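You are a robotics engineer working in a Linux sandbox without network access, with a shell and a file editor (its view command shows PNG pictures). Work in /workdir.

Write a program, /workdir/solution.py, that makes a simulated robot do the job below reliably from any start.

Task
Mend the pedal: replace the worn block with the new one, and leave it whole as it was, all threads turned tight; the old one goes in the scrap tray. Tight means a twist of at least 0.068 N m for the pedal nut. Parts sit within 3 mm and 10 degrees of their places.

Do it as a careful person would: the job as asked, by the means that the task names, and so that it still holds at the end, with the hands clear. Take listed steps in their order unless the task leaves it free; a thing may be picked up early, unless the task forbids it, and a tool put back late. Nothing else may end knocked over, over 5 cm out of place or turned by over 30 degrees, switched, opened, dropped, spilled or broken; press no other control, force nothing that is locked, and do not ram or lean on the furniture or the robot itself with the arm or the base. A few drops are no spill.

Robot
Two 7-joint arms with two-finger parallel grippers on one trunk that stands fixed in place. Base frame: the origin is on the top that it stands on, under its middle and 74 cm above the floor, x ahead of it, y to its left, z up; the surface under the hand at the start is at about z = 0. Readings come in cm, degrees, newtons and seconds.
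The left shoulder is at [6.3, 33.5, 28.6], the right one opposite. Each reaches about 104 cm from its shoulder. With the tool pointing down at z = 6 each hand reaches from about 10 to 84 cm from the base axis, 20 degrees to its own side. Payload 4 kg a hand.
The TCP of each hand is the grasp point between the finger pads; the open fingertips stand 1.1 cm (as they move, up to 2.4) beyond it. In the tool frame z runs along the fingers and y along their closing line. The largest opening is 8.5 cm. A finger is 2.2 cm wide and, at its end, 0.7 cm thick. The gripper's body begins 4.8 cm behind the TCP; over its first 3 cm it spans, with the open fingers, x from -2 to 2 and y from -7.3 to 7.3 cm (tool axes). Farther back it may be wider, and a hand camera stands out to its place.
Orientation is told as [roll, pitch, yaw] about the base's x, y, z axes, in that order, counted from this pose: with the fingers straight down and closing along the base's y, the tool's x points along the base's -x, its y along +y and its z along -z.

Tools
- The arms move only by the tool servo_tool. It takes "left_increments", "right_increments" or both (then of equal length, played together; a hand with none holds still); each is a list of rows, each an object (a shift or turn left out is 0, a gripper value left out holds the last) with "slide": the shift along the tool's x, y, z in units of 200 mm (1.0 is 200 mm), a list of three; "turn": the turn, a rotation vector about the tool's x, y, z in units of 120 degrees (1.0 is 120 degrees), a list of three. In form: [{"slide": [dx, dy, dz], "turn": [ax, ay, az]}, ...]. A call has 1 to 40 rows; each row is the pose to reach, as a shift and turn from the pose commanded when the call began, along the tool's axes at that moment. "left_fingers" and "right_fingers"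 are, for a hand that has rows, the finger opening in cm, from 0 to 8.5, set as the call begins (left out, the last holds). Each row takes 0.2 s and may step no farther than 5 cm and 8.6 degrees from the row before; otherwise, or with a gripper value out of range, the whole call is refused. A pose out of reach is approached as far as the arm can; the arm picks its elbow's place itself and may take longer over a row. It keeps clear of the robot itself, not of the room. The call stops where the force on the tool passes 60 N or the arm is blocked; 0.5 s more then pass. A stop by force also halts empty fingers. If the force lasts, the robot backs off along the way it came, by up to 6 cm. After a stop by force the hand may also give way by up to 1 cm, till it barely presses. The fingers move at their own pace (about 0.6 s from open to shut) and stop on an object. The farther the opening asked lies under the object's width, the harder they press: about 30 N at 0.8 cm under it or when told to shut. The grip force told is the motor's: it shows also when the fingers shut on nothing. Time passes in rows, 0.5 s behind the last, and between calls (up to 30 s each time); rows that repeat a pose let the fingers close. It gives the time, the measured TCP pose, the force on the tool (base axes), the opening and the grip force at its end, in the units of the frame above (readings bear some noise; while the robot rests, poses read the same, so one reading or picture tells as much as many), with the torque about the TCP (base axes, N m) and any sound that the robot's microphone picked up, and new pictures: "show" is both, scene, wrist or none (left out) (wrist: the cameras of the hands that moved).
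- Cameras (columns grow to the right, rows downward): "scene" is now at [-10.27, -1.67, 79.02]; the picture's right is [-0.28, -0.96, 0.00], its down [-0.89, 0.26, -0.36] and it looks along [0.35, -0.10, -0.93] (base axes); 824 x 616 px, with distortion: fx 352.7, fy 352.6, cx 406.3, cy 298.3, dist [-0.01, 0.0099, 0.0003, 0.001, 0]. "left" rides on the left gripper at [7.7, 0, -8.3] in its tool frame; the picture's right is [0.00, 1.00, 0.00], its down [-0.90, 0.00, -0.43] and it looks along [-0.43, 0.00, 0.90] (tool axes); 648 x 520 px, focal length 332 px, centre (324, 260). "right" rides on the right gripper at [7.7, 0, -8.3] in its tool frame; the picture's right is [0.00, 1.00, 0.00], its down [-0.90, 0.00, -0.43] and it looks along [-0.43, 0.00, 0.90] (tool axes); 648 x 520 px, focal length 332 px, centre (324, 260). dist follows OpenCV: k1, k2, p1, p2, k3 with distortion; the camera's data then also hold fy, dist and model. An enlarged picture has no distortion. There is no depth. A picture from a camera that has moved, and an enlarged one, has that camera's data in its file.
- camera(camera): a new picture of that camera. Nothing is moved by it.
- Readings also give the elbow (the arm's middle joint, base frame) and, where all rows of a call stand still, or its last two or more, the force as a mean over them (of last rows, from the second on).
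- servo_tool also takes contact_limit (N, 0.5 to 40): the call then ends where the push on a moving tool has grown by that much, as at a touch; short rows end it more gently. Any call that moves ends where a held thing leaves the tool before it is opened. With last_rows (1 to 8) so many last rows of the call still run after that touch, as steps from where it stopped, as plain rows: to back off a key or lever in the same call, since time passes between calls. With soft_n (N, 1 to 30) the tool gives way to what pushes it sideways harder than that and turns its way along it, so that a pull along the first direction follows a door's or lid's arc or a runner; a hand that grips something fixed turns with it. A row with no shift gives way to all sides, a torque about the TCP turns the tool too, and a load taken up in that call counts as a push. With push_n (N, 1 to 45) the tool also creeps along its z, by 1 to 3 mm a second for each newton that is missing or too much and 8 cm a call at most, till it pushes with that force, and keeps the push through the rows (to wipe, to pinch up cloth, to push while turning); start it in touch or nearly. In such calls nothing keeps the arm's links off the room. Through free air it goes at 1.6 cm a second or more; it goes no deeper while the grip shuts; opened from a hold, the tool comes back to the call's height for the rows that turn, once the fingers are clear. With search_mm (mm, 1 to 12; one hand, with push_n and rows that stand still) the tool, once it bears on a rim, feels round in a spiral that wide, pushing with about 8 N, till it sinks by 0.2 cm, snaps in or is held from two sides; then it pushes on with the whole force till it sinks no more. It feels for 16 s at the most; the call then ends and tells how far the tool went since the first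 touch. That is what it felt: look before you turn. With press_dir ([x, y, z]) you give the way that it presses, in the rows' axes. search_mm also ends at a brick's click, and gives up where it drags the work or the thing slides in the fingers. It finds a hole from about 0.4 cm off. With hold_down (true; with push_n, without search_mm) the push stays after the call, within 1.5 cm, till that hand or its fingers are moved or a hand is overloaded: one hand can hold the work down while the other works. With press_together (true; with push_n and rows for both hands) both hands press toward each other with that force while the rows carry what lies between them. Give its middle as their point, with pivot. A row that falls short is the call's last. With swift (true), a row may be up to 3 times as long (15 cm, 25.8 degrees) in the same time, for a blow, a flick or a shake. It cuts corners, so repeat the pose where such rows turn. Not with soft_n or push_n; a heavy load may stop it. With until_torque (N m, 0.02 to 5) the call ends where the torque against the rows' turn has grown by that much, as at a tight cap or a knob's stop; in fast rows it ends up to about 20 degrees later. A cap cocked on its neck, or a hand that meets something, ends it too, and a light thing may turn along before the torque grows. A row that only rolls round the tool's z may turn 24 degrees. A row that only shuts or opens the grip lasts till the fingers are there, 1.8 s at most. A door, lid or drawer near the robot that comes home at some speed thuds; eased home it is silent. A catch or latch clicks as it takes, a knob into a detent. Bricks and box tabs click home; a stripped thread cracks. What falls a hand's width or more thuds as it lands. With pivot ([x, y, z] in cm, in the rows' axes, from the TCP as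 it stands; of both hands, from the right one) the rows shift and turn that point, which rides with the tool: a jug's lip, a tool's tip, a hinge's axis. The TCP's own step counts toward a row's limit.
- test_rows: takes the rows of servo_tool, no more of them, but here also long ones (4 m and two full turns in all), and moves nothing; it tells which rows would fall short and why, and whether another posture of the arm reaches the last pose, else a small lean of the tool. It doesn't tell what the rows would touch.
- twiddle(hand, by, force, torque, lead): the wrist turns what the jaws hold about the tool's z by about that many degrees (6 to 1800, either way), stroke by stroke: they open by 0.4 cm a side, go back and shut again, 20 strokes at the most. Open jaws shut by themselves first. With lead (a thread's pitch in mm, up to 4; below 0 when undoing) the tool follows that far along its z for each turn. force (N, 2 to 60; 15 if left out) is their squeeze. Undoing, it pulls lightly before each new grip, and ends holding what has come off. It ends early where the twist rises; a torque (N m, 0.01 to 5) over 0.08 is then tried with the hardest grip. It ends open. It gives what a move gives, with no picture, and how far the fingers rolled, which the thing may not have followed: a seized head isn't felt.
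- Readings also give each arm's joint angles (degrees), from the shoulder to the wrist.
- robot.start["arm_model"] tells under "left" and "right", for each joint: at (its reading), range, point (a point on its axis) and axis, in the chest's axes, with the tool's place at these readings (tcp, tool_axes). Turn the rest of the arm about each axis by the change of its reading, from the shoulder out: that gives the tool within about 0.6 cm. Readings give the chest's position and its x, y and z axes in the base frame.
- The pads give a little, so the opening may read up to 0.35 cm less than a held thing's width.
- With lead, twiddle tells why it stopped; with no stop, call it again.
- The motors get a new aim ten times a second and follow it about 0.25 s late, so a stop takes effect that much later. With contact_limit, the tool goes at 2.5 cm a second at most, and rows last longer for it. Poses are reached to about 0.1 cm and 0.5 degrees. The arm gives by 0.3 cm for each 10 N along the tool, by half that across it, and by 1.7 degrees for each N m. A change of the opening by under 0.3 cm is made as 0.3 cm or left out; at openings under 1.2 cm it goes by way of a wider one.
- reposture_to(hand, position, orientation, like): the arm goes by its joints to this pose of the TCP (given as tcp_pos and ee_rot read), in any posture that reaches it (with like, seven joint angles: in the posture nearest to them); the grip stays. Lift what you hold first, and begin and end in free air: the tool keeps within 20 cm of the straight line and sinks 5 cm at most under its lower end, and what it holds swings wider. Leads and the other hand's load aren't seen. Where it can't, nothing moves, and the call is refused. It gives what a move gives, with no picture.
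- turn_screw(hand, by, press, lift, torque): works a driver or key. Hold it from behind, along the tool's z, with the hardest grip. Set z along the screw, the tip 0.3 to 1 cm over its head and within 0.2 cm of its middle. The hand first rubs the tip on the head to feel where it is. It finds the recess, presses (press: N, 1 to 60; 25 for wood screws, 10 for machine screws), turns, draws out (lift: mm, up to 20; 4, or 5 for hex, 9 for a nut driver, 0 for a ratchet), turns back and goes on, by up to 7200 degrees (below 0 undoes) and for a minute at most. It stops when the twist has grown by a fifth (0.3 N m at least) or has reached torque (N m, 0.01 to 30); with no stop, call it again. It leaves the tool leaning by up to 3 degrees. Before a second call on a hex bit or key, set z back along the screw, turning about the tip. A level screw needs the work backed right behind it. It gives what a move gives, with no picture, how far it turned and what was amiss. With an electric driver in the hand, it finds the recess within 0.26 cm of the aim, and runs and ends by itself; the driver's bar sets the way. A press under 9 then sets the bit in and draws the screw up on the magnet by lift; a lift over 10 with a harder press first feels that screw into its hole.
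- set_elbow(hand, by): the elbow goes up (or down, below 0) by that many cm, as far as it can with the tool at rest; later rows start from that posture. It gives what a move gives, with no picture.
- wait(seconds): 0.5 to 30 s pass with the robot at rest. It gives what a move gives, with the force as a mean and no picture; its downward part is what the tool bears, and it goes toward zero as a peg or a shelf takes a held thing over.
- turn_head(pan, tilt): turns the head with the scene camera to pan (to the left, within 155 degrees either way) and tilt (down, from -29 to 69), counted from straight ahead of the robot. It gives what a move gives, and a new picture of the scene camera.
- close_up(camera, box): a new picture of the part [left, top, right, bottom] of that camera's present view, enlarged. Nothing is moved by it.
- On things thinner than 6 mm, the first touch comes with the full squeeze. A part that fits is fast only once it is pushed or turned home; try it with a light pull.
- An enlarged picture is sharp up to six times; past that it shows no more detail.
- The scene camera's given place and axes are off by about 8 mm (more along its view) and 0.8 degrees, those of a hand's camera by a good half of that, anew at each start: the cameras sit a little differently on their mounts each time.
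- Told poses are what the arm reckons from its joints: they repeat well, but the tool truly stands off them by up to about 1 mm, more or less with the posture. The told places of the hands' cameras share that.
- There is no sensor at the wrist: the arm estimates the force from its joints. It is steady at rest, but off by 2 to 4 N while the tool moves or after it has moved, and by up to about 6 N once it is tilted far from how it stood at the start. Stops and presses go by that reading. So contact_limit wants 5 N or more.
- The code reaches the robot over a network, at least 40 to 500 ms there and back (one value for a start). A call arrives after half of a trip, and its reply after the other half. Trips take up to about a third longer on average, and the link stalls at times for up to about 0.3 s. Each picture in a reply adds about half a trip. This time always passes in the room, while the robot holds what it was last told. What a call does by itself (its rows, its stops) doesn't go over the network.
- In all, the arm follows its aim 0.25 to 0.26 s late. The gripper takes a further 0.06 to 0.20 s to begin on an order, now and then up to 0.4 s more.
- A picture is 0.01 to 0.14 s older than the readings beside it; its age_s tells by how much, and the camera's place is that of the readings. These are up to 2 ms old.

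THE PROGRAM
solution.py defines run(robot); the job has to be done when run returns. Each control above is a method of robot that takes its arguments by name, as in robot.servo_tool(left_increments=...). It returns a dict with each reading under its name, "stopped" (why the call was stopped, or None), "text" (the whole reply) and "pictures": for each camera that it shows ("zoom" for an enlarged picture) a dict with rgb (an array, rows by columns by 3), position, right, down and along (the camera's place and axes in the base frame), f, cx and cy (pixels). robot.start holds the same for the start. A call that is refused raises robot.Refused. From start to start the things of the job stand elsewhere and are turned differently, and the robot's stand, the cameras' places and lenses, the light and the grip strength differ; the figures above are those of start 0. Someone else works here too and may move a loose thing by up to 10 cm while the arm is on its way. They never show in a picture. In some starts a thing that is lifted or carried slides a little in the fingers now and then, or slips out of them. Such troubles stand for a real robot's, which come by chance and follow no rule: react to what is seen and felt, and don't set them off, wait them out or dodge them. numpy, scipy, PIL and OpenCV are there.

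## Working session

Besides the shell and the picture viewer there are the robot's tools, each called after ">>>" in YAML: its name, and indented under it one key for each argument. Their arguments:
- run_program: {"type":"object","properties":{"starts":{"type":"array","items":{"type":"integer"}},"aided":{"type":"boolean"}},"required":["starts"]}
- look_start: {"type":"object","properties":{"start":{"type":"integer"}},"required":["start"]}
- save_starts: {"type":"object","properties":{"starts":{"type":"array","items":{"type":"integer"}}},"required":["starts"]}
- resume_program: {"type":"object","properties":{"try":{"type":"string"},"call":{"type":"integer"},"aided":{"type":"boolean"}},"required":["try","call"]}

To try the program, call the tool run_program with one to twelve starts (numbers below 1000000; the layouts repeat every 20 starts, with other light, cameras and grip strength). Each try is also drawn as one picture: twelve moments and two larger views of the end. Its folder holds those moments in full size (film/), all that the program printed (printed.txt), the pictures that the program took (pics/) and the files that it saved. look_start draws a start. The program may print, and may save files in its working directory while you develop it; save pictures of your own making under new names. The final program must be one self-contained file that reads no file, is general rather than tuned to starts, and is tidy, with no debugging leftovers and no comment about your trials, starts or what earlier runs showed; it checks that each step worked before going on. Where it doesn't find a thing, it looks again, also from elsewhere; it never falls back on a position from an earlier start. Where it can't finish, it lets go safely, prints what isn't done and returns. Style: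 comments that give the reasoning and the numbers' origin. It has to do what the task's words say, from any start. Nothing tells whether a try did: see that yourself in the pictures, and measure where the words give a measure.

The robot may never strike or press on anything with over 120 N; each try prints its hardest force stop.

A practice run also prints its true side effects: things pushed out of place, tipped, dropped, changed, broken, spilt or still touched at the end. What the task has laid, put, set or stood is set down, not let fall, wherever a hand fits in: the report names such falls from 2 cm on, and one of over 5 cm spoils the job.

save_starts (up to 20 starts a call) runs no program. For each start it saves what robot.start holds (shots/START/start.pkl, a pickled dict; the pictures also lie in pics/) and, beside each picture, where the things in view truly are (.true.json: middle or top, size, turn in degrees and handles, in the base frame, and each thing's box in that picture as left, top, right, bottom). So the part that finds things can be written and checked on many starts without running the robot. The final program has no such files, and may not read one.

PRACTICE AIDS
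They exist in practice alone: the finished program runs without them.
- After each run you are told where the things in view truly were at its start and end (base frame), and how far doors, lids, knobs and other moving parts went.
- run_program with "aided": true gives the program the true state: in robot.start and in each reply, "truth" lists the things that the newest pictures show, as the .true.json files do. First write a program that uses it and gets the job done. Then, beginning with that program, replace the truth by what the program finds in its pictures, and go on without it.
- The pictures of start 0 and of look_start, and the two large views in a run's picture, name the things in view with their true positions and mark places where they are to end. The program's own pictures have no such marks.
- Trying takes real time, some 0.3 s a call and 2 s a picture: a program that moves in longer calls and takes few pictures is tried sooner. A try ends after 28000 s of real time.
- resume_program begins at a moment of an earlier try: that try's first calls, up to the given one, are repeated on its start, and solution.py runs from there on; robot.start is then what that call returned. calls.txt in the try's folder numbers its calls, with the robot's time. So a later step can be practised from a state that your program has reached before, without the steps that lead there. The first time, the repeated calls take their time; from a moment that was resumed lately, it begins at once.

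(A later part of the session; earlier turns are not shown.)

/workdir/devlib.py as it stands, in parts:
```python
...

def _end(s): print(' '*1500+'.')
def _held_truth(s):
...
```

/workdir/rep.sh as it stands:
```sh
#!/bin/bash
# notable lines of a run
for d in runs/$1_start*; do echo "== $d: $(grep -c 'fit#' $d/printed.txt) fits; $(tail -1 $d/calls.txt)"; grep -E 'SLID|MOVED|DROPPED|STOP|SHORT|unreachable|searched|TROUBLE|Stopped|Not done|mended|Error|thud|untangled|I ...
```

>>> run_program:
  starts: [1,4,6,7,9,14,17,18]
  aided: true

```text
start 1: the program ran to its end; ended at 831 s after 442 calls; force stops 0; side effects: none; picture: runs/026_start1/film.png
truly, at the start (base frame, cm): rubber block middle [23.5, 16.3, 9.4], turned -90.0 degrees; new block middle [23.5, 21.4, 4.7], turned 31.0 degrees; end plate middle [23.5, 13.0, 13.3], turned -90.0 degrees; pedal nut middle [23.5, 16.3, 14.0], turned -90.0 degrees; pedal nut middle [23.5, 9.7, 14.0], turned -90.0 degrees; pedal cap middle [23.5, 13.0, 14.2], turned -90.0 degrees; worn block middle [23.5, 9.7, 9.4], turned -90.0 degrees; ped scrap top [23.0, -3.5, 1.3], turned -90.0 degrees; pedal leaflet middle [48.8, 11.6, 13.3], turned -98.0 degrees; scrap tray middle [23.0, -3.5, 2.3], turned -90.0 degrees; pedal body middle [23.5, 13.0, 7.5], turned -90.0 degrees; pedal board middle [23.0, 13.0, 0.8], turned -90.0 degrees
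truly, at the end (base frame, cm): rubber block middle [23.5, 16.2, 9.4], turned -90.0 degrees; new block middle [21.5, 23.0, 4.7], turned 0.0 degrees; end plate middle [25.6, 31.9, 1.1], turned -150.0 degrees; pedal nut middle [29.5, -14.1, 0.6], turned 89.0 degrees; pedal cap middle [29.5, 25.0, 1.6], turned 1.0 degrees; worn block middle [23.0, -3.2, 5.1], turned -90.0 degrees; ped scrap top [23.0, -3.5, 1.3], turned -90.0 degrees; pedal body middle [23.5, 12.9, 7.5], turned -90.0 degrees; pedal board middle [23.0, 13.0, 0.8], turned -90.0 degrees; pedal leaflet middle [48.8, 11.6, 13.3], turned -98.0 degrees; scrap tray middle [23.0, -3.5, 2.3], turned -90.0 degrees
 fit#184 BLOCK q 0.73 seen 1.00 at [21.65 22.58  2.28] yaw 0.1 tilt 1.2
      fit#185 BLOCK q 0.24 seen 0.86 at [21.98 29.31  2.26] yaw -98.9 tilt 92.9
      truth rubber block [23.5, 16.2, 9.4] y-90 t0 | new block [21.5, 23.0, 4.7] y0 t0 | worn block [23.0, -3.2, 5.1] y-90 t0
   grasp new block [ 21.6  22.5  10.2 -89.9   0. ] room 3.1
      fit#186 BLOCK q 0.41 seen 1.00 at [21.34 22.14  2.35] yaw -0.9 tilt 1.7
      fit#187 BLOCK q 0.20 seen 1.00 at [21.25 20.2   3.78] yaw -12.9 tilt 89.3
      truth rubber block [23.5, 16.2, 9.4] y-90 t0 | new block [21.5, 23.0, 4.7] y0 t0 | worn block [23.0, -3.2, 5.1] y-90 t0
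   TROUBLE pick_up <- refit <- persist <run_path>.Failed: the new block could not be picked up
   TROUBLE pick_up <- refit <- persist <- do <- run <run_path>.Failed: the new block could not be picked up
Stopped: the new block could not be picked up.
Not done: refit the new block, refit the end plate, refit the first nut, refit the second nut, refit the cap, the last check.
                                                                                                                                                                                                                                                                                                                                                                                                                                                                                                                                                                                                                                                                                                                                                                                                                                                                                                                                                                                                                                                                                                                                                                                                                                                                                                                                                                                                                                                                                                                                                            .

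start 4: the program ran to its end; ended at 1036 s after 579 calls; force stops 0; side effects: none; picture: runs/026_start4/film.png
truly, at the start (base frame, cm): rubber block middle [23.5, 11.3, 9.4], turned -90.0 degrees; new block middle [22.9, 30.8, 4.7], turned 140.0 degrees; end plate middle [23.5, 8.0, 13.3], turned -90.0 degrees; pedal nut middle [23.5, 11.3, 14.0], turned -90.0 degrees; pedal nut middle [23.5, 4.7, 14.0], turned -90.0 degrees; pedal cap middle [23.5, 8.0, 14.2], turned -90.0 degrees; worn block middle [23.5, 4.7, 9.4], turned -90.0 degrees; ped scrap top [23.0, -8.5, 1.3], turned -90.0 degrees; pedal leaflet middle [45.6, 16.1, 13.3], turned -92.0 degrees; scrap tray middle [23.0, -8.5, 2.3], turned -90.0 degrees; pedal body middle [23.5, 8.0, 7.5], turned -90.0 degrees; pedal board middle [23.0, 8.0, 0.8], turned -90.0 degrees
truly, at the end (base frame, cm): rubber block middle [23.5, 11.2, 9.4], turned -90.0 degrees; new block middle [23.5, 4.6, 9.4], turned -179.0 degrees; end plate middle [23.5, 7.9, 13.3], turned -90.0 degrees; pedal nut middle [23.5, 11.2, 14.0], turned 77.0 degrees; pedal nut middle [23.5, 4.6, 14.0], turned -67.0 degrees; pedal cap middle [23.5, 7.9, 14.2], turned -95.0 degrees; worn block middle [22.8, -8.2, 5.1], turned -90.0 degrees; ped scrap top [23.0, -8.5, 1.3], turned -90.0 degrees; pedal body middle [23.5, 7.9, 7.5], turned -90.0 degrees; pedal leaflet middle [45.6, 16.1, 13.3], turned -92.0 degrees; pedal board middle [23.0, 8.0, 0.8], turned -90.0 degrees; scrap tray middle [23.0, -8.5, 2.3], turned -90.0 degrees
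25.0] seated cap True: over home -0.31: p [23.48  7.93 16.01] yaw -89.7 tilt 0.2 w 2.59 F [-0.1  0.5 -3.8] el [19.71, -17.51, 65.21]  pedal cap [23.5, 7.9, 14.2] y-95 t0 | pedal body [23.5, 7.9, 7.5] y-90 t0
      fit#155 PEDAL q 1.00 seen 0.69 at [23.48  7.85  0.91] yaw 0.1 tilt 0.0
      pedal truth pedal body [23.5, 7.9, 7.5] y-90 t0
      fit#156 NUT q 0.85 seen 1.00 at [23.49  4.56 13.5 ] yaw 26.4 tilt 0.2
      fit#157 NUT q 0.58 seen 1.00 at [23.47 11.14 13.5 ] yaw 46.3 tilt 0.2
      fit#158 CAP q 1.00 seen 1.00 at [23.48  7.84 13.48] yaw -1.5 tilt 0.1
      fit#159 TRAY q 0.93 seen 1.00 at [22.96 -8.17  1.89] yaw 0.2 tilt 2.0
      truth scrap tray [23.0, -8.5, 2.3] y-90 t0
      fit#160 WORN q 0.90 seen 1.00 at [22.82 -8.09  1.94] yaw 0.3 tilt 0.5
      fit#161 WORN q 0.32 seen 1.00 at [ 22.86 -11.36   2.65] yaw 63.3 tilt 92.1
      truth rubber block [23.5, 11.2, 9.4] y-90 t0 | new block [23.5, 4.6, 9.4] y-179 t0 | worn block [22.8, -8.2, 5.1] y-90 t0
The pedal is mended.
                                                                                                                                                                                                                                                                                                                                                                                                                                                                                                                                                                                                                                                                                                                                                                                                                                                                                                                                                                                                                                                                                                                                                                                                                                                                                                                                                                                                                                                          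                                                                                                  .

start 6: the program ran to its end; ended at 682 s after 351 calls; force stops 0; side effects: none; picture: runs/026_start6/film.png
truly, at the start (base frame, cm): rubber block middle [18.5, 1.3, 9.4], turned -90.0 degrees; new block middle [23.3, 18.4, 4.7], turned -88.0 degrees; end plate middle [18.5, -2.0, 13.3], turned -90.0 degrees; pedal nut middle [18.5, 1.3, 14.0], turned -90.0 degrees; pedal nut middle [18.5, -5.3, 14.0], turned -90.0 degrees; pedal cap middle [18.5, -2.0, 14.2], turned -90.0 degrees; worn block middle [18.5, -5.3, 9.4], turned -90.0 degrees; ped scrap top [18.0, -18.5, 1.3], turned -90.0 degrees; pedal leaflet middle [39.9, 5.6, 13.3], turned -91.0 degrees; scrap tray middle [18.0, -18.5, 2.3], turned -90.0 degrees; pedal body middle [18.5, -2.0, 7.5], turned -90.0 degrees
truly, at the end (base frame, cm): rubber block middle [18.5, 1.3, 9.4], turned -90.0 degrees; new block middle [23.3, 18.4, 4.7], turned -88.0 degrees; end plate middle [12.5, 9.0, 1.1], turned -60.0 degrees; pedal cap middle [15.5, 16.0, 1.6], turned -120.0 degrees; worn block middle [18.2, -17.9, 5.1], turned -90.0 degrees; ped scrap top [18.0, -18.5, 1.3], turned -90.0 degrees; scrap tray middle [18.0, -18.5, 2.3], turned -90.0 degrees; pedal body middle [18.5, -2.0, 7.5], turned -90.0 degrees; pedal board middle [18.0, -2.0, 0.8], turned -90.0 degrees; pedal leaflet middle [39.9, 5.6, 13.3], turned -91.0 degrees
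 BLOCK q 0.92 seen 1.00 at [23.25 18.34  1.07] yaw 2.9 tilt 0.3
      fit#107 BLOCK q 0.22 seen 1.00 at [22.51 15.27  2.32] yaw 149.8 tilt 90.2
      truth rubber block [18.5, 1.3, 9.4] y-90 t0 | new block [23.3, 18.4, 4.7] y-88 t0 | worn block [24.7, -2.1, 28.8] y0 t1
      fit#108 TRAY q 0.68 seen 0.90 at [ 18.02 -18.19   1.47] yaw 0.1 tilt 0.5
      truth scrap tray [18.0, -18.5, 2.3] y-90 t0
      fit#109 WORN q 0.88 seen 0.66 at [ 18.   -18.24   4.78] yaw -90.2 tilt 0.2
      in hand [-0.14 -0.01  8.06] rot [ 0.1  0.3 -0. ] -> [-0.15 -0.02  8.07] rot [0.1 0.2 0. ] q 0.88 truth worn block foot~[-0.14 -0.02  8.05] t1 (hand tilt -0)
   TROUBLE persist <- do <- run <run_path>.Failed: the worn block cannot be got to its place
Stopped: the worn block cannot be got to its place.
Not done: scrap the worn block, refit the new block, refit the end plate, refit the first nut, refit the second nut, refit the cap, the last check.
   spot for worn block [ 23.5 -10.8   9.  -90.   -0.2] need 2
                                                                                                                                                                                                                                                                                                                                                                                                                                                                                                                                                                                                                                                                                                                                                                                                                                                                                                                                                                                                                                                                                                                                                                                                                                                                                                                                                                                                                                                          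                                                                                                  .

start 7: the program ran to its end; ended at 1410 s after 891 calls; force stops 0; side effects: none; picture: runs/026_start7/film.png
truly, at the start (base frame, cm): rubber block middle [23.5, 21.3, 9.4], turned -90.0 degrees; new block middle [24.5, 9.9, 4.7], turned -1.0 degrees; end plate middle [23.5, 18.0, 13.3], turned -90.0 degrees; pedal nut middle [23.5, 21.3, 14.0], turned -90.0 degrees; pedal nut middle [23.5, 14.7, 14.0], turned -90.0 degrees; pedal cap middle [23.5, 18.0, 14.2], turned -90.0 degrees; worn block middle [23.5, 14.7, 9.4], turned -90.0 degrees; ped scrap top [23.0, 1.5, 1.3], turned -90.0 degrees; pedal leaflet middle [47.0, 8.5, 13.3], turned -92.0 degrees; scrap tray middle [23.0, 1.5, 2.3], turned -90.0 degrees; pedal body middle [23.5, 18.0, 7.5], turned -90.0 degrees; pedal board middle [23.0, 18.0, 0.8], turned -90.0 degrees
truly, at the end (base frame, cm): rubber block middle [23.5, 21.2, 9.4], turned -90.0 degrees; new block middle [30.7, 18.0, 4.7], turned 90.0 degrees; end plate middle [24.5, -10.9, 0.2], turned -180.0 degrees; pedal nut middle [30.4, -9.0, 0.6], turned 90.0 degrees; pedal cap middle [29.5, 30.0, 1.6], turned -8.0 degrees; worn block middle [23.1, 1.8, 5.1], turned -89.0 degrees; ped scrap top [23.0, 1.5, 1.3], turned -90.0 degrees; pedal body middle [23.5, 17.9, 7.5], turned -90.0 degrees; pedal board middle [23.0, 18.0, 0.8], turned -90.0 degrees; pedal leaflet middle [47.0, 8.5, 13.3], turned -92.0 degrees; scrap tray middle [23.0, 1.5, 2.3], turned -90.0 degrees
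[23.5, 17.9, 7.5] y-90 t0
   spot for new block [30.4 18.   9.1  0.   0.6] need 2
      fit#693 BLOCK q 0.61 seen 0.66 at [30.56 17.93  4.26] yaw -0.0 tilt 0.1
      in hand [-0.23  0.03  8.17] rot [-0.1 -0.6 -0.2] -> [-0.29  0.01  8.25] rot [-0.1 -0.6 -0.2] q 0.61 truth new block foot~[-0.39 -0.02  8.51] t1 (hand tilt 1)
[1401.2] set down new block: p [30.3  18.02  9.45] yaw -0.3 tilt 0.2 w 2.32 F [-1.8  0.1  0.6] el [29.1, -9.81, 54.99]  
      fit#694 BLOCK q 0.70 seen 0.73 at [30.2  18.02  1.4 ] yaw -0.4 tilt 1.5
      fit#695 BLOCK q 0.40 seen 0.46 at [25.14 18.91  2.3 ] yaw 107.7 tilt 89.6
      truth rubber block [23.5, 21.2, 9.4] y-90 t0 | new block [30.7, 18.0, 4.7] y90 t0 | worn block [23.1, 1.8, 5.1] y-89 t0
   TROUBLE persist <- do <- run <run_path>.Failed: the new block cannot be got to its place
Stopped: the new block cannot be got to its place.
Not done: refit the new block, refit the end plate, refit the first nut, refit the second nut, refit the cap, the last check.
                                                                                                                                                                                                                                                                                                                                                                                                                                                                                                                                                                                                                                                                                                                                                                                                                                                                                                                                                                                                                                                                                                                                                                                                                                                                                                                                                                                                                                                          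                                                                                                  .

start 9: the program ran to its end; ended at 847 s after 459 calls; force stops 0; side effects: none; picture: runs/026_start9/film.png
truly, at the start (base frame, cm): rubber block middle [28.5, 11.3, 9.4], turned -90.0 degrees; new block middle [34.4, 27.3, 4.7], turned -92.0 degrees; end plate middle [28.5, 8.0, 13.3], turned -90.0 degrees; pedal nut middle [28.5, 11.3, 14.0], turned -90.0 degrees; pedal nut middle [28.5, 4.7, 14.0], turned -90.0 degrees; pedal cap middle [28.5, 8.0, 14.2], turned -90.0 degrees; worn block middle [28.5, 4.7, 9.4], turned -90.0 degrees; ped scrap top [28.0, -8.5, 1.3], turned -90.0 degrees; pedal leaflet middle [54.4, 5.4, 13.3], turned -100.0 degrees; scrap tray middle [28.0, -8.5, 2.3], turned -90.0 degrees; pedal body middle [28.5, 8.0, 7.5], turned -90.0 degrees; pedal board middle [28.0, 8.0, 0.8], turned -90.0 degrees
truly, at the end (base frame, cm): rubber block middle [28.5, 11.3, 9.4], turned -90.0 degrees; new block middle [21.5, 2.0, 4.7], turned 0.0 degrees; end plate middle [22.4, 19.1, 1.1], turned -90.0 degrees; pedal nut middle [28.5, 27.0, 1.5], turned 150.0 degrees; pedal cap middle [23.5, 28.1, 1.6], turned -90.0 degrees; worn block middle [28.0, -8.1, 5.1], turned -90.0 degrees; ped scrap top [28.0, -8.5, 1.3], turned -90.0 degrees; pedal body middle [28.5, 8.0, 7.5], turned -90.0 degrees; pedal board middle [28.0, 8.0, 0.8], turned -90.0 degrees; scrap tray middle [28.0, -8.5, 2.3], turned -90.0 degrees; pedal leaflet middle [54.4, 5.4, 13.3], turned -100.0 degrees
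  0.3] q 0.90
   spot for new block [  21.7    2.     9.7 -180.     0.2] need 2
      fit#173 BLOCK q 0.92 seen 0.67 at [21.35  1.87  4.33] yaw -180.0 tilt 1.0
      in hand [-0.28  0.07  8.79] rot [-0.7 -0.2  0.3] -> [-0.25  0.1   8.76] rot [-0.8 -0.1  0.3] q 0.92 truth new block foot~[-0.09 -0.02  8.69] t1 (hand tilt 0)
[ 837.2] set down new block: p [21.65  1.97  9.64] yaw -179.7 tilt 0.0 w 2.27 F [ 0.1  0.8 -0.9] el [16.91, -16.4, 65.7]  
      fit#174 BLOCK q 0.64 seen 1.00 at [21.56  1.93  1.3 ] yaw 0.4 tilt 1.4
      fit#175 BLOCK q 0.23 seen 1.00 at [17.95  1.    2.06] yaw 158.0 tilt 89.9
      truth rubber block [28.5, 11.3, 9.4] y-90 t0 | new block [21.5, 2.0, 4.7] y0 t0 | worn block [28.0, -8.1, 5.1] y-90 t0
   TROUBLE persist <- do <- run <run_path>.Failed: the new block cannot be got to its place
Stopped: the new block cannot be got to its place.
Not done: refit the new block, refit the end plate, refit the first nut, refit the second nut, refit the cap, the last check.
                                                                                                                                                                                                                                                                                                                                                                                                                                                                                                                                                                                                                                                                                                                                                                                                                                                                                                                                                                                                                                                                                                                                                                                                                                                                                                                                                                                                                                                          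                                                                                                  .

start 14: the program ran to its end; ended at 768 s after 467 calls; force stops 0; side effects: none; picture: runs/026_start14/film.png
truly, at the start (base frame, cm): rubber block middle [23.5, 16.3, 9.4], turned -90.0 degrees; new block middle [24.5, 31.4, 4.7], turned 66.0 degrees; end plate middle [23.5, 13.0, 13.3], turned -90.0 degrees; pedal nut middle [23.5, 16.3, 14.0], turned -90.0 degrees; pedal nut middle [23.5, 9.7, 14.0], turned -90.0 degrees; pedal cap middle [23.5, 13.0, 14.2], turned -90.0 degrees; worn block middle [23.5, 9.7, 9.4], turned -90.0 degrees; ped scrap top [23.0, -3.5, 1.3], turned -90.0 degrees; pedal leaflet middle [50.4, 8.5, 13.3], turned -98.0 degrees; scrap tray middle [23.0, -3.5, 2.3], turned -90.0 degrees; pedal body middle [23.5, 13.0, 7.5], turned -90.0 degrees; pedal board middle [23.0, 13.0, 0.8], turned -90.0 degrees
truly, at the end (base frame, cm): rubber block middle [23.5, 16.2, 9.4], turned -90.0 degrees; new block middle [16.5, 6.9, 4.7], turned 90.0 degrees; end plate middle [29.7, -16.2, 0.2], turned -29.0 degrees; pedal nut middle [30.6, 21.0, 1.5], turned 90.0 degrees; pedal cap middle [27.8, 30.6, 1.6], turned -28.0 degrees; worn block middle [23.1, -3.3, 5.1], turned -90.0 degrees; ped scrap top [23.0, -3.5, 1.3], turned -90.0 degrees; pedal body middle [23.5, 12.9, 7.5], turned -90.0 degrees; pedal board middle [23.0, 13.0, 0.8], turned -90.0 degrees; scrap tray middle [23.0, -3.5, 2.3], turned -90.0 degrees; pedal leaflet middle [50.4, 8.5, 13.3], turned -98.0 degrees
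.2] q 0.91
   spot for new block [  16.8    6.8    9.6 -180.    -0.2] need 2
      fit#173 BLOCK q 0.90 seen 0.69 at [16.51  6.72  4.35] yaw 179.9 tilt 0.2
      in hand [-0.18  0.03  8.73] rot [-0.1  0.2  0.2] -> [-0.19  0.04  8.71] rot [-0.   0.2  0.2] q 0.90 truth new block foot~[-0.22 -0.04  8.76] t0 (hand tilt -0)
[ 759.0] set down new block: p [16.78  6.84  9.61] yaw -180.0 tilt -0.3 w 2.31 F [-1.6  0.1  1.5] el [14.11, -13.09, 64.7]  
      fit#174 BLOCK q 0.69 seen 1.00 at [16.75  6.8   1.41] yaw 0.1 tilt 1.4
      fit#175 BLOCK q 0.21 seen 1.00 at [12.01  7.9   2.07] yaw -97.7 tilt 90.1
      truth rubber block [23.5, 16.2, 9.4] y-90 t0 | new block [16.5, 6.9, 4.7] y90 t0 | worn block [23.1, -3.3, 5.1] y-90 t0
   TROUBLE persist <- do <- run <run_path>.Failed: the new block cannot be got to its place
Stopped: the new block cannot be got to its place.
Not done: refit the new block, refit the end plate, refit the first nut, refit the second nut, refit the cap, the last check.
                                                                                                                                                                                                                                                                                                                                                                                                                                                                                                                                                                                                                                                                                                                                                                                                                                                                                                                                                                                                                                                                                                                                                                                                                                                                                                                                                                                                                                                          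                                                                                                  .

start 17: the program ran to its end; ended at 1078 s after 565 calls; force stops 0; side effects: none; picture: runs/026_start17/film.png
truly, at the start (base frame, cm): rubber block middle [28.5, 6.3, 9.4], turned -90.0 degrees; new block middle [31.7, 19.4, 4.7], turned 78.0 degrees; end plate middle [28.5, 3.0, 13.3], turned -90.0 degrees; pedal nut middle [28.5, 6.3, 14.0], turned -90.0 degrees; pedal nut middle [28.5, -0.3, 14.0], turned -90.0 degrees; pedal cap middle [28.5, 3.0, 14.2], turned -90.0 degrees; worn block middle [28.5, -0.3, 9.4], turned -90.0 degrees; ped scrap top [25.9, -10.0, 1.3], turned -89.0 degrees; pedal leaflet middle [55.6, -6.3, 13.3], turned -90.0 degrees; scrap tray middle [25.9, -10.0, 2.3], turned -89.0 degrees; pedal body middle [28.5, 3.0, 7.5], turned -90.0 degrees; pedal board middle [28.0, 3.0, 0.8], turned -90.0 degrees
truly, at the end (base frame, cm): rubber block middle [28.5, 6.3, 9.4], turned -90.0 degrees; new block middle [35.6, -0.9, 4.7], turned -90.0 degrees; end plate middle [34.6, -26.0, 0.2], turned -30.0 degrees; pedal nut middle [20.5, 12.1, 1.5], turned 90.0 degrees; pedal nut middle [30.6, 32.1, 0.6], turned 0.0 degrees; pedal cap middle [26.4, 30.1, 0.7], turned -90.0 degrees; worn block middle [25.9, -9.8, 5.1], turned -90.0 degrees; ped scrap top [25.9, -10.0, 1.3], turned -89.0 degrees; pedal body middle [28.5, 3.0, 7.5], turned -90.0 degrees; pedal board middle [28.0, 3.0, 0.8], turned -90.0 degrees; scrap tray middle [25.9, -10.0, 2.3], turned -89.0 degrees; pedal leaflet middle [55.6, -6.3, 13.3], turned -90.0 degrees
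rot [-0.6 -0.1  0.1] q 0.88
   spot for new block [35.3 -1.   9.4  0.   0.1] need 2
      fit#221 BLOCK q 0.87 seen 0.69 at [35.51 -0.94  4.41] yaw 0.0 tilt 0.9
      in hand [-0.26  0.07  8.48] rot [-0.6 -0.1  0.1] -> [-0.26  0.06  8.44] rot [-0.7 -0.1  0.1] q 0.87 truth new block foot~[-0.24  0.01  8.45] t1 (hand tilt 0)
[1067.1] set down new block: p [35.31 -0.99  9.4 ] yaw 0.1 tilt -0.1 w 2.32 F [ 0.5 -0.5  0.3] el [31.8, -24.7, 60.71]  
      fit#222 BLOCK q 0.68 seen 1.00 at [35.45 -0.94  1.42] yaw 0.8 tilt 1.3
      fit#223 BLOCK q 0.28 seen 0.69 at [40.17 -0.26  2.03] yaw 79.5 tilt 89.9
      truth rubber block [28.5, 6.3, 9.4] y-90 t0 | new block [35.6, -0.9, 4.7] y-90 t0 | worn block [25.9, -9.8, 5.1] y-90 t0
   TROUBLE persist <- do <- run <run_path>.Failed: the new block cannot be got to its place
Stopped: the new block cannot be got to its place.
Not done: refit the new block, refit the end plate, refit the first nut, refit the second nut, refit the cap, the last check.
                                                                                                                                                                                                                                                                                                                                                                                                                                                                                                                                                                                                                                                                                                                                                                                                                                                                                                                                                                                                                                                                                                                                                                                                                                                                                                                                                                                                                                                          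                                                                                                  .

start 18: the program ran to its end; ended at 395 s after 168 calls; force stops 0; side effects: none; picture: runs/026_start18/film.png
truly, at the start (base frame, cm): rubber block middle [23.5, 16.3, 9.4], turned -90.0 degrees; new block middle [29.0, 33.6, 4.7], turned -61.0 degrees; end plate middle [23.5, 13.0, 13.3], turned -90.0 degrees; pedal nut middle [23.5, 16.3, 14.0], turned -90.0 degrees; pedal nut middle [23.5, 9.7, 14.0], turned -90.0 degrees; pedal cap middle [23.5, 13.0, 14.2], turned -90.0 degrees; worn block middle [23.5, 9.7, 9.4], turned -90.0 degrees; ped scrap top [23.0, -3.5, 1.3], turned -90.0 degrees; pedal leaflet middle [48.0, 8.4, 13.3], turned -96.0 degrees; pedal body middle [23.5, 13.0, 7.5], turned -90.0 degrees; scrap tray middle [23.0, -3.5, 2.3], turned -90.0 degrees; pedal board middle [23.0, 13.0, 0.8], turned -90.0 degrees
truly, at the end (base frame, cm): rubber block middle [23.5, 16.3, 9.4], turned -90.0 degrees; new block middle [29.0, 33.6, 4.7], turned -61.0 degrees; end plate middle [23.5, 13.0, 13.4], turned -90.0 degrees; pedal nut middle [29.5, 13.0, 1.5], turned 90.0 degrees; pedal nut middle [29.6, 23.0, 1.5], turned 90.0 degrees; pedal cap middle [26.5, 29.1, 1.6], turned -120.0 degrees; worn block middle [23.5, 9.7, 9.4], turned -90.0 degrees; ped scrap top [23.0, -3.5, 1.3], turned -90.0 degrees; pedal body middle [23.5, 13.0, 7.5], turned -90.0 degrees; pedal board middle [23.0, 13.0, 0.8], turned -90.0 degrees; pedal leaflet middle [48.0, 8.4, 13.3], turned -96.0 degrees; scrap tray middle [23.0, -3.5, 2.3], turned -90.0 degrees
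88 -3.05  1.81] yaw -0.1 tilt 2.0
      truth scrap tray [23.0, -3.5, 2.3] y-90 t0
      fit#44 BLOCK q 0.76 seen 1.00 at [29.07 34.13  0.05] yaw 29.5 tilt 0.7
      fit#45 BLOCK q 0.25 seen 0.85 at [27.42 29.39  0.93] yaw -30.1 tilt 89.9
      truth rubber block [23.5, 16.3, 9.4] y-90 t0 | new block [29.0, 33.6, 4.7] y-61 t0 | worn block [23.5, 9.7, 9.4] y-90 t0
   spot for end plate [ 29.5 -16.    3.2 -30.    0. ] need 1
   TROUBLE best_spot <- choose_spot <- put_aside <- strip <- persist <run_path>.Failed: there is no place to put the second nut
   TROUBLE best_spot <- choose_spot <- put_aside <- strip <- persist <- do <- run <run_path>.Failed: there is no place to put the second nut
Stopped: there is no place to put the second nut.
Not done: strip the second nut, strip the end plate, scrap the worn block, refit the new block, refit the end plate, refit the first nut, refit the second nut, refit the cap, the last check.
   spot for end plate [ 29.5 -16.    3.2 -30.    0. ] need 1
                                                                                                                                                                                                                                                                                                                                                                                                                                                                                                                                                                                                                                                                                                                                                                                                                                                                                                                                                                                                                                                                                                                                                                                                                                                                                                                                                                                                                                                          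                                                                                                  .
```

```bash
cd /workdir && sed -i "s/' '\*1500/' '*3000/" devlib.py && ./rep.sh 026 150 14
```

```text
== runs/026_start1: 187 fits; 442 831.1 s servo_tool
   SLIDSEEN [-0.27 -0.03  8.45] rot [0.  0.2 0.1] q 0.90
   SLIDSEEN [-0.18  0.01  8.41] rot [-0.5  0.2 -0.1] q 0.87
   TROUBLE pick_up <- refit <- persist <run_path>.Failed: the new block could not be picked up
   TROUBLE pick_up <- refit <- persist <run_path>.Failed: the new block could not be picked up
   SLIDSEEN [-0.47  0.03  8.57] rot [-0.1 -2.3 -0.1] q 0.48
   TROUBLE pick_up <- refit <- persist <run_path>.Failed: the new block could not be picked up
   TROUBLE pick_up <- refit <- persist <- do <- run <run_path>.Failed: the new block could not be picked up
Stopped: the new block could not be picked up.
Not done: refit the new block, refit the end plate, refit the first nut, refit the second nut, refit the cap, the last check.
== runs/026_start14: 175 fits; 467 768.0 s servo_tool
   MOVED pedal cap [28.6 27.   1.6] -> [27.8 30.6  1.6] y-28 t0 at 226.4 tcp [30.6, 20.96, 19.29]
   SLIDSEEN [-0.26  0.01  8.41] rot [-0.1  0.2  0. ] q 0.80
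   SLIDSEEN [-0.28  0.    8.78] rot [ 0.1 -0.2 -0.1] q 0.90
   SLIDSEEN [-0.22 -0.04  8.76] rot [ 0.3  0.1 -0.2] q 0.92
   SLIDSEEN [-0.15 -0.01  8.36] rot [ 0.2 -0.2 -0.2] q 0.89
   SLIDSEEN [-0.48 -0.02  8.42] rot [-0.1 -0.1  0.2] q 0.86
   SLIDSEEN [-0.37  0.09  8.45] rot [-0.5 -0.2 -0.1] q 0.82
   SLIDSEEN [-0.19 -0.07  8.4 ] rot [ 0.5 -0.1 -0.5] q 0.91
   SLIDSEEN [-0.27 -0.06  8.67] rot [ 0.5 -0.   0. ] q 0.89
   SLIDSEEN [-0.25  0.    8.73] rot [ 0.1 -0.3 -0. ] q 0.92
   SLIDSEEN [-0.27  0.05  8.51] rot [-0.  -0.   0.1] q 0.87
   SLIDSEEN [-0.27  0.03  8.8 ] rot [-0.  -0.2 -0.1] q 0.91
   SLIDSEEN [-0.18  0.03  8.73] rot [-0.1  0.2  0.2] q 0.91
   TROUBLE persist <- do <- run <run_path>.Failed: the new block cannot be got to its place
== runs/026_start17: 223 fits; 565 1077.3 s servo_tool
   SLID end plate [ 0.08 -0.06  1.85] t1 -> [ 0.37 -0.25  5.54] t0 at 425.7 (held 4.5 s)
   STOP stopped in row 16 (right hand): the held thing left the tool; the commanded pose is now the measured one
[ 425.7] DROPPED end plate: p [23.45 20.98  6.64] yaw -150.0 tilt -0.3 w 2.20 F [-0.2 -1.8  0.1] el [19.81, -4.3, 56.1]  
   STOP stopped in row 2 (right hand): the held thing left the tool; the commanded pose is now the measured one
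   TROUBLE pick_up <- refit <- persist <run_path>.Failed: the new block could not be picked up
   SLIDSEEN [-0.28  0.01  8.85] rot [ 0.1 -0.1 -0.1] q 0.91
   SLID new block [-0.32 -0.06  4.94] t0 -> [-0.1   0.    5.35] t4 at 705.2 (held 9.9 s)
   SLIDSEEN [ 0.15 -0.02  9.09] rot [-0.   3.6 -0. ] q 0.88
   SLIDSEEN [-0.23  0.03  8.49] rot [-0.2  0.2  0.2] q 0.88
   SLIDSEEN [-0.19 -0.01  8.73] rot [-0.1  0.2 -0. ] q 0.79
   SLIDSEEN [-0.14  0.06  8.53] rot [-0.2  0.5  0.2] q 0.89
   SLIDSEEN [-0.17 -0.02  8.55] rot [0.  0.3 0. ] q 0.89
   SLIDSEEN [-0.31 -0.03  8.44] rot [0.1 0.2 0. ] q 0.87
   SLIDSEEN [-0.21  0.08  8.65] rot [-0.8  0.3  0.2] q 0.91
== runs/026_start18: 45 fits; 168 394.6 s servo_tool
   TROUBLE best_spot <- choose_spot <- put_aside <- strip <- persist <run_path>.Failed: there is no place to put the second nut
   TROUBLE best_spot <- choose_spot <- put_aside <- strip <- persist <run_path>.Failed: there is no place to put the second nut
   TROUBLE best_spot <- choose_spot <- put_aside <- strip <- persist <run_path>.Failed: there is no place to put the second nut
   TROUBLE best_spot <- choose_spot <- put_aside <- strip <- persist <- do <- run <run_path>.Failed: there is no place to put the second nut
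Stopped: there is no place to put the second nut.
Not done: strip the second nut, strip the end plate, scrap the worn block, refit the new block, refit the end plate, refit the first nut, refit the se
== runs/026_start4: 161 fits; 579 1036.1 s camera
   SLIDSEEN [-0.18 -0.03  8.31] rot [ 0.6  0.1 -0.1] q 0.77
   SLIDSEEN [-0.25 -0.01  8.4 ] rot [0.2 0.8 0.1] q 0.83
   SLIDSEEN [-0.18 -0.02  8.55] rot [ 0.4 -0.1 -0.2] q 0.89
   SLIDSEEN [-0.28 -0.01  8.35] rot [0.1 0.2 0.1] q 0.88
   SLIDSEEN [-0.36  0.04  8.48] rot [-0.3  0.1  0.3] q 0.87
   SLIDSEEN [-0.3  -0.02  8.41] rot [ 0.2 -0.8 -0.1] q 0.77
   SLIDSEEN [-0.2  -0.03  8.41] rot [ 0.6  0.2 -0. ] q 0.71
   SLID new block [-0.18 -0.01  4.49] t0 -> [ 0.05 -0.01  4.79] t4 at 592.4 (held 6.7 s)
   STOPPED AGAIN 15.52 after 15.65
The pedal is mended.
== runs/026_start6: 109 fits; 350 681.6 s servo_tool
[  13.2] untangled [19.3, 0.8, 8.1, 85.1, 0.0, 93.8, 168.8]: p [ 37.62 -26.58  41.91] yaw -0.0 tilt -0.3 w 8.52 F [ 0.4  0.8 -0.8] el [6.8, -33.3, 70.
   TROUBLE persist <- do <- run <run_path>.Failed: the worn block cannot be got to its place
Stopped: the worn block cannot be got to its place.
Not done: scrap the worn block, refit the new block, refit the end plate, refit the first nut, refit the second nut, refit the cap, the last check.
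== runs/026_start7: 695 fits; 891 1410.3 s servo_tool
   SLIDSEEN [-0.45 -0.09  8.57] rot [ 0.7  0.7 -0.5] q 0.69
   SLIDSEEN [ 1.01 -0.01  8.3 ] rot [ 0.1 14.5 -0.1] q 0.81
   SLIDSEEN [-0.19 -0.08  8.41] rot [ 0.6 -0.5 -0.2] q 0.85
   SLIDSEEN [-0.2   0.02  8.74] rot [-0.3 -0.2 -0.1] q 0.91
   SLID new block [-0.21 -0.01  4.96] t1 -> [-0.09 -0.03  5.25] t3 at 648.4 (held 8.8 s)
   SLIDSEEN [0.17 0.03 8.97] rot [-0.1  2.9 -0.1] q 0.90
   SLIDSEEN [-0.34  0.09  8.51] rot [-0.6  0.6  0.1] q 0.73
   TROUBLE pick_up <- refit <- persist <run_path>.Failed: the new block could not be picked up
   TROUBLE pick_up <- refit <- persist <run_path>.Failed: the new block could not be picked up
   SLIDSEEN [-0.34 -0.05  8.52] rot [ 0.6  0.2 -0.2] q 0.80
   SLIDSEEN [0.98 0.02 8.33] rot [-0.2 14.4  0.2] q 0.76
   SLIDSEEN [-0.3   0.03  8.53] rot [ 0.1  0.  -0.1] q 0.88
   SLIDSEEN [-0.39  0.1   8.49] rot [-0.7  0.3  0. ] q 0.71
   SLID new block [-0.39  0.01  4.6 ] t1 -> [-0.25 -0.01  4.91] t3 at 1330.7 (held 8.5 s)
== runs/026_start9: 175 fits; 459 846.9 s servo_tool
   SLIDSEEN [-0.31 -0.02  8.48] rot [0.1 0.3 0. ] q 0.84
   SLIDSEEN [-0.31  0.07  8.77] rot [-0.4 -0.2  0.1] q 0.90
   SLIDSEEN [-0.33  0.04  8.61] rot [-0.2 -0.  -0. ] q 0.95
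   SLIDSEEN [-0.29  0.06  8.55] rot [-0.9 -0.2  0.3] q 0.90
   SLIDSEEN [-0.19 -0.04  8.51] rot [ 0.6  0.2 -0.1] q 0.91
   SLIDSEEN [-0.35 -0.02  8.39] rot [ 0.1  0.3 -0.2] q 0.88
   SLIDSEEN [-0.24 -0.07  8.64] rot [ 0.3 -0.  -0.6] q 0.93
   SLIDSEEN [-0.43  0.01  8.42] rot [-0.2 -0.1 -0. ] q 0.89
   SLIDSEEN [-0.32  0.09  8.75] rot [-0.8 -0.1  0.3] q 0.88
   SLIDSEEN [-0.26  0.08  8.48] rot [-0.6  0.3  0.2] q 0.88
   SLIDSEEN [-0.24  0.    8.74] rot [-0.2  0.3 -0. ] q 0.94
   SLIDSEEN [-0.28  0.07  8.79] rot [-0.7 -0.2  0.3] q 0.90
   TROUBLE persist <- do <- run <run_path>.Failed: the new block cannot be got to its place
Stopped: the new block cannot be got to its place.
```

```bash
cd /workdir && grep -n 'lifted worn block' -A12 runs/026_start6/printed.txt | cut -c1-200; awk '$2>395 && $2<420' runs/026_start6/calls.txt | tr '\n' ';'; echo; grep -n 'MOVED' -B8 runs/026_start14/printed.txt | cut -c1-200; grep -n 'DROPPED' -B5 -A36 runs/026_start17/printed.txt | cut -c1-170
```

```text
111:[ 400.5] lifted worn block: p [18.53 -5.29 23.7 ] yaw -90.2 tilt 0.1 w 2.28 F [ 0.1  1.6 -0.1] el [9.49, -31.01, 70.5]  rubber block [18.5, 1.3, 9.4] y-90 t0 | new block [23.3, 18.4, 4.7] y-88 t0 
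112-      fit#53 TRAY q 0.87 seen 0.89 at [ 18.03 -18.28   1.46] yaw -0.0 tilt 0.1
113-      truth scrap tray [18.0, -18.5, 2.3] y-90 t0
114-      fit#54 WORN q 0.96 seen 0.66 at [ 18.11 -18.23   4.81] yaw -89.7 tilt 0.4
115-      in hand [0.03 0.   7.95] rot [ 0.  -0.1 -0.3] -> [0.01 0.01 7.95] rot [ 0.3  0.1 -0.2] q 0.96 truth worn block foot~[-0.03  0.01  7.96] t0 (hand tilt 0)
116-[ 420.7] elbow raised by 12.7: p [24.48 -1.99 33.07] yaw 0.0 tilt -0.5 w 2.28 F [-0.8  0.5 -0.9] el [14.09, -31.19, 69.8]  
117-      fit#55 TRAY q 0.81 seen 1.00 at [ 18.06 -18.09   1.81] yaw 0.1 tilt 1.2
118-      truth scrap tray [18.0, -18.5, 2.3] y-90 t0
119-      fit#56 BLOCK q 0.93 seen 1.00 at [23.23 18.33  1.03] yaw 2.9 tilt 0.3
120-      fit#57 BLOCK q 0.23 seen 1.00 at [21.83 13.6   2.17] yaw -69.4 tilt 88.7
121-      truth rubber block [18.5, 1.3, 9.4] y-90 t0 | new block [23.3, 18.4, 4.7] y-88 t0 | worn block [24.5, -2.0, 28.9] y0 t1
122-      fit#58 TRAY q 0.71 seen 0.90 at [ 18.02 -18.23   1.47] yaw 0.1 tilt 0.3
123-      truth scrap tray [18.0, -18.5, 2.3] y-90 t0
188 395.1 s servo_tool;189 396.5 s servo_tool;190 400.5 s servo_tool;191 403.1 s servo_tool;192 403.2 s close_up;193 405.8 s servo_tool;194 405.9 s close_up;195 407.0 s servo_tool;196 410.5 s servo_tool;197 412.1 s servo_tool;198 413.1 s servo_tool;199 417.9 s servo_tool;
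57-   spot for end plate [ 29.6 -16.1   3.2 -30.    0. ] need 1
58-   spot for first nut [30.6 20.9  3.4  0.   0.1] need 1
59-      fit#32 NUT q 0.93 seen 0.60 at [30.56 21.    4.42] yaw 0.3 tilt 0.1
60-      in hand [-0.01 -0.    2.47] rot [ 0.2 -0.1  0. ] -> [ 0.02 -0.04  2.46] rot [ 0.2 -0.1  0. ] q 0.93 truth pedal nut foot~[ 0.08 -0.04  2.44] t0 (hand tilt 0)
61-[ 221.0] set down first nut: p [30.61 21.03  3.31] yaw 0.1 tilt 0.1 w 0.99 F [-0.6  0.4 -0.1] el [31.7, -6.62, 48.98]  
62-      fit#33 NUT q 0.98 seen 1.00 at [30.59 21.    0.9 ] yaw 0.5 tilt 1.7
63-      fit#34 NUT q 0.69 seen 1.00 at [30.48 21.07  0.67] yaw -94.4 tilt 91.2
64-      truth pedal nut [23.5, 16.2, 14.0] y-90 t0 | pedal nut [30.6, 21.1, 1.5] y90 t0
65:   MOVED pedal cap [28.6 27.   1.6] -> [27.8 30.6  1.6] y-28 t0 at 226.4 tcp [30.6, 20.96, 19.29]
95-[ 418.0] closed on end plate: p [28.53  2.94 15.24] yaw -90.6 tilt -0.3 w 3.40 F [ 0.8 -0.7  1.2] el [22.6, -21.12, 65.4]  
96-[ 421.2] lifted end plate: p [28.56  2.93 17.75] yaw -90.6 tilt -0.3 w 3.40 F [ 0.  -0.7  0.4] el [21.71, -22.19, 66.08]  end plate [28.5, 3.0, 15.9] y-90 t1 | pedal b
97-   spot for end plate [  23.5   21.     3.2 -150.    -0.3] need 2
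98-   SLID end plate [ 0.08 -0.06  1.85] t1 -> [ 0.37 -0.25  5.54] t0 at 425.7 (held 4.5 s)
99-   STOP stopped in row 16 (right hand): the held thing left the tool; the commanded pose is now the measured one
100:[ 425.7] DROPPED end plate: p [23.45 20.98  6.64] yaw -150.0 tilt -0.3 w 2.20 F [-0.2 -1.8  0.1] el [19.81, -4.3, 56.1]  
101-      fit#48 BLOCK q 0.68 seen 1.00 at [31.57 18.97  2.15] yaw 79.6 tilt 1.6
102-      fit#49 BLOCK q 0.27 seen 1.00 at [32.89 22.52  3.44] yaw 151.0 tilt 89.1
103-      truth rubber block [28.5, 6.3, 9.4] y-90 t0 | new block [31.7, 19.4, 4.7] y78 t0 | worn block [28.5, -0.3, 9.4] y-90 t0
104-      fit#50 TRAY q 0.69 seen 1.00 at [25.81 -9.58  1.8 ] yaw -0.2 tilt 2.6
105-      truth scrap tray [25.9, -10.0, 2.3] y-89 t0
106-      fit#51 PLATE q 0.88 seen 1.00 at [23.55 21.66  0.4 ] yaw 47.0 tilt 2.8
107-      truth end plate [23.6, 21.4, 1.1] y-132 t0
108-   grasp end plate [  23.4   21.5    2.7 -133.    15. ] room 1.5
109-      fit#52 PLATE q 1.00 seen 1.00 at [23.54 21.35  0.94] yaw 48.0 tilt 0.3
110-      truth end plate [23.6, 21.4, 1.1] y-132 t0
111-      fit#53 PLATE q 1.00 seen 1.00 at [23.56 21.36  0.92] yaw 48.0 tilt 0.3
112-      truth end plate [23.6, 21.4, 1.1] y-132 t0
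113-[ 454.3] touched ground, error 0.03: p [23.37 21.17  3.21] yaw -131.8 tilt 15.1 w 5.00 F [-0.1 -0.7 -0.4] el [15.01, -4.01, 57.78]  
114-[ 456.1] closed on end plate: p [23.33 21.34  3.74] yaw -132.3 tilt 15.3 w 2.24 F [-1.2 -2.   6.5] el [14.9, -4.31, 58.01]  
115-   grasp end plate [ 23.4  21.2   3.4  48.  -15. ] room 1.4
116-      fit#54 PLATE q 0.90 seen 1.00 at [23.44 21.67  0.89] yaw 47.6 tilt 0.3
117-      truth end plate [23.4, 21.7, 1.1] y-132 t0
118-      fit#55 PLATE q 0.86 seen 1.00 at [23.43 21.66  0.91] yaw 47.6 tilt 0.2
119-      truth end plate [23.4, 21.7, 1.1] y-132 t0
120-[ 478.1] touched ground, error 0.01: p [23.22 21.46  3.18] yaw 47.6 tilt -14.8 w 5.00 F [-0.4 -1.3  2.2] el [27.3, -6.51, 53.4]  
121-   STOP stopped in row 2 (right hand): the held thing left the tool; the commanded pose is now the measured one
122-[ 480.0] closed on end plate: p [23.2  21.53  3.81] yaw 47.6 tilt -14.8 w 2.20 F [-1.1 -1.5  5.9] el [27.2, -6.69, 53.62]  
123-   grasp end plate [  23.4   21.7    3.2 -132.4    0. ] room 0.2
124-      fit#56 PLATE q 0.97 seen 1.00 at [23.48 21.74  0.94] yaw 48.1 tilt 0.3
125-      truth end plate [23.5, 21.8, 1.1] y-132 t0
126-      fit#57 PLATE q 0.92 seen 1.00 at [23.5  21.75  0.93] yaw 48.1 tilt 0.3
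127-      truth end plate [23.5, 21.8, 1.1] y-132 t0
128-[ 501.0] touched ground, error 0.00: p [23.53 21.78  2.98] yaw -131.9 tilt -0.1 w 5.00 F [ 1.3 -1.5  2.4] el [20.49, -2.49, 53.71]  
129-[ 502.5] closed on end plate: p [23.54 21.87  3.21] yaw -131.9 tilt 0.1 w 3.40 F [ 0.9 -1.   4.3] el [20.39, -2.5, 53.8]  
130-   spot for end plate [ 34.4 -25.9   3.2 -30.    0.1] need 1
131-      fit#58 PLATE q 0.89 seen 0.88 at [ 34.35 -26.06   4.28] yaw -30.3 tilt 0.1
132-      in hand [-0.13 -0.    2.29] rot [-0.  -0.1  0. ] -> [-0.1  -0.02  2.31] rot [-0.  0.  0.] q 0.89 truth end plate foot~[-0.11  0.06  2.34] t0 (hand tilt -0)
133-[ 522.0] set down end plate: p [ 34.51 -25.92   2.32] yaw -30.3 tilt 0.0 w 3.40 F [-0.1 -0.8  0.6] el [29.17, -31.99, 63.7]  
134-      fit#59 PLATE q 0.92 seen 1.00 at [ 3.457e+01 -2.597e+01  3.000e-02] yaw 149.7 tilt 0.3
135-      truth end plate [34.6, -26.0, 0.2] y-30 t0
136-      fit#60 BLOCK q 0.70 seen 1.00 at [31.57 18.96  2.17] yaw 79.6 tilt 1.6
```

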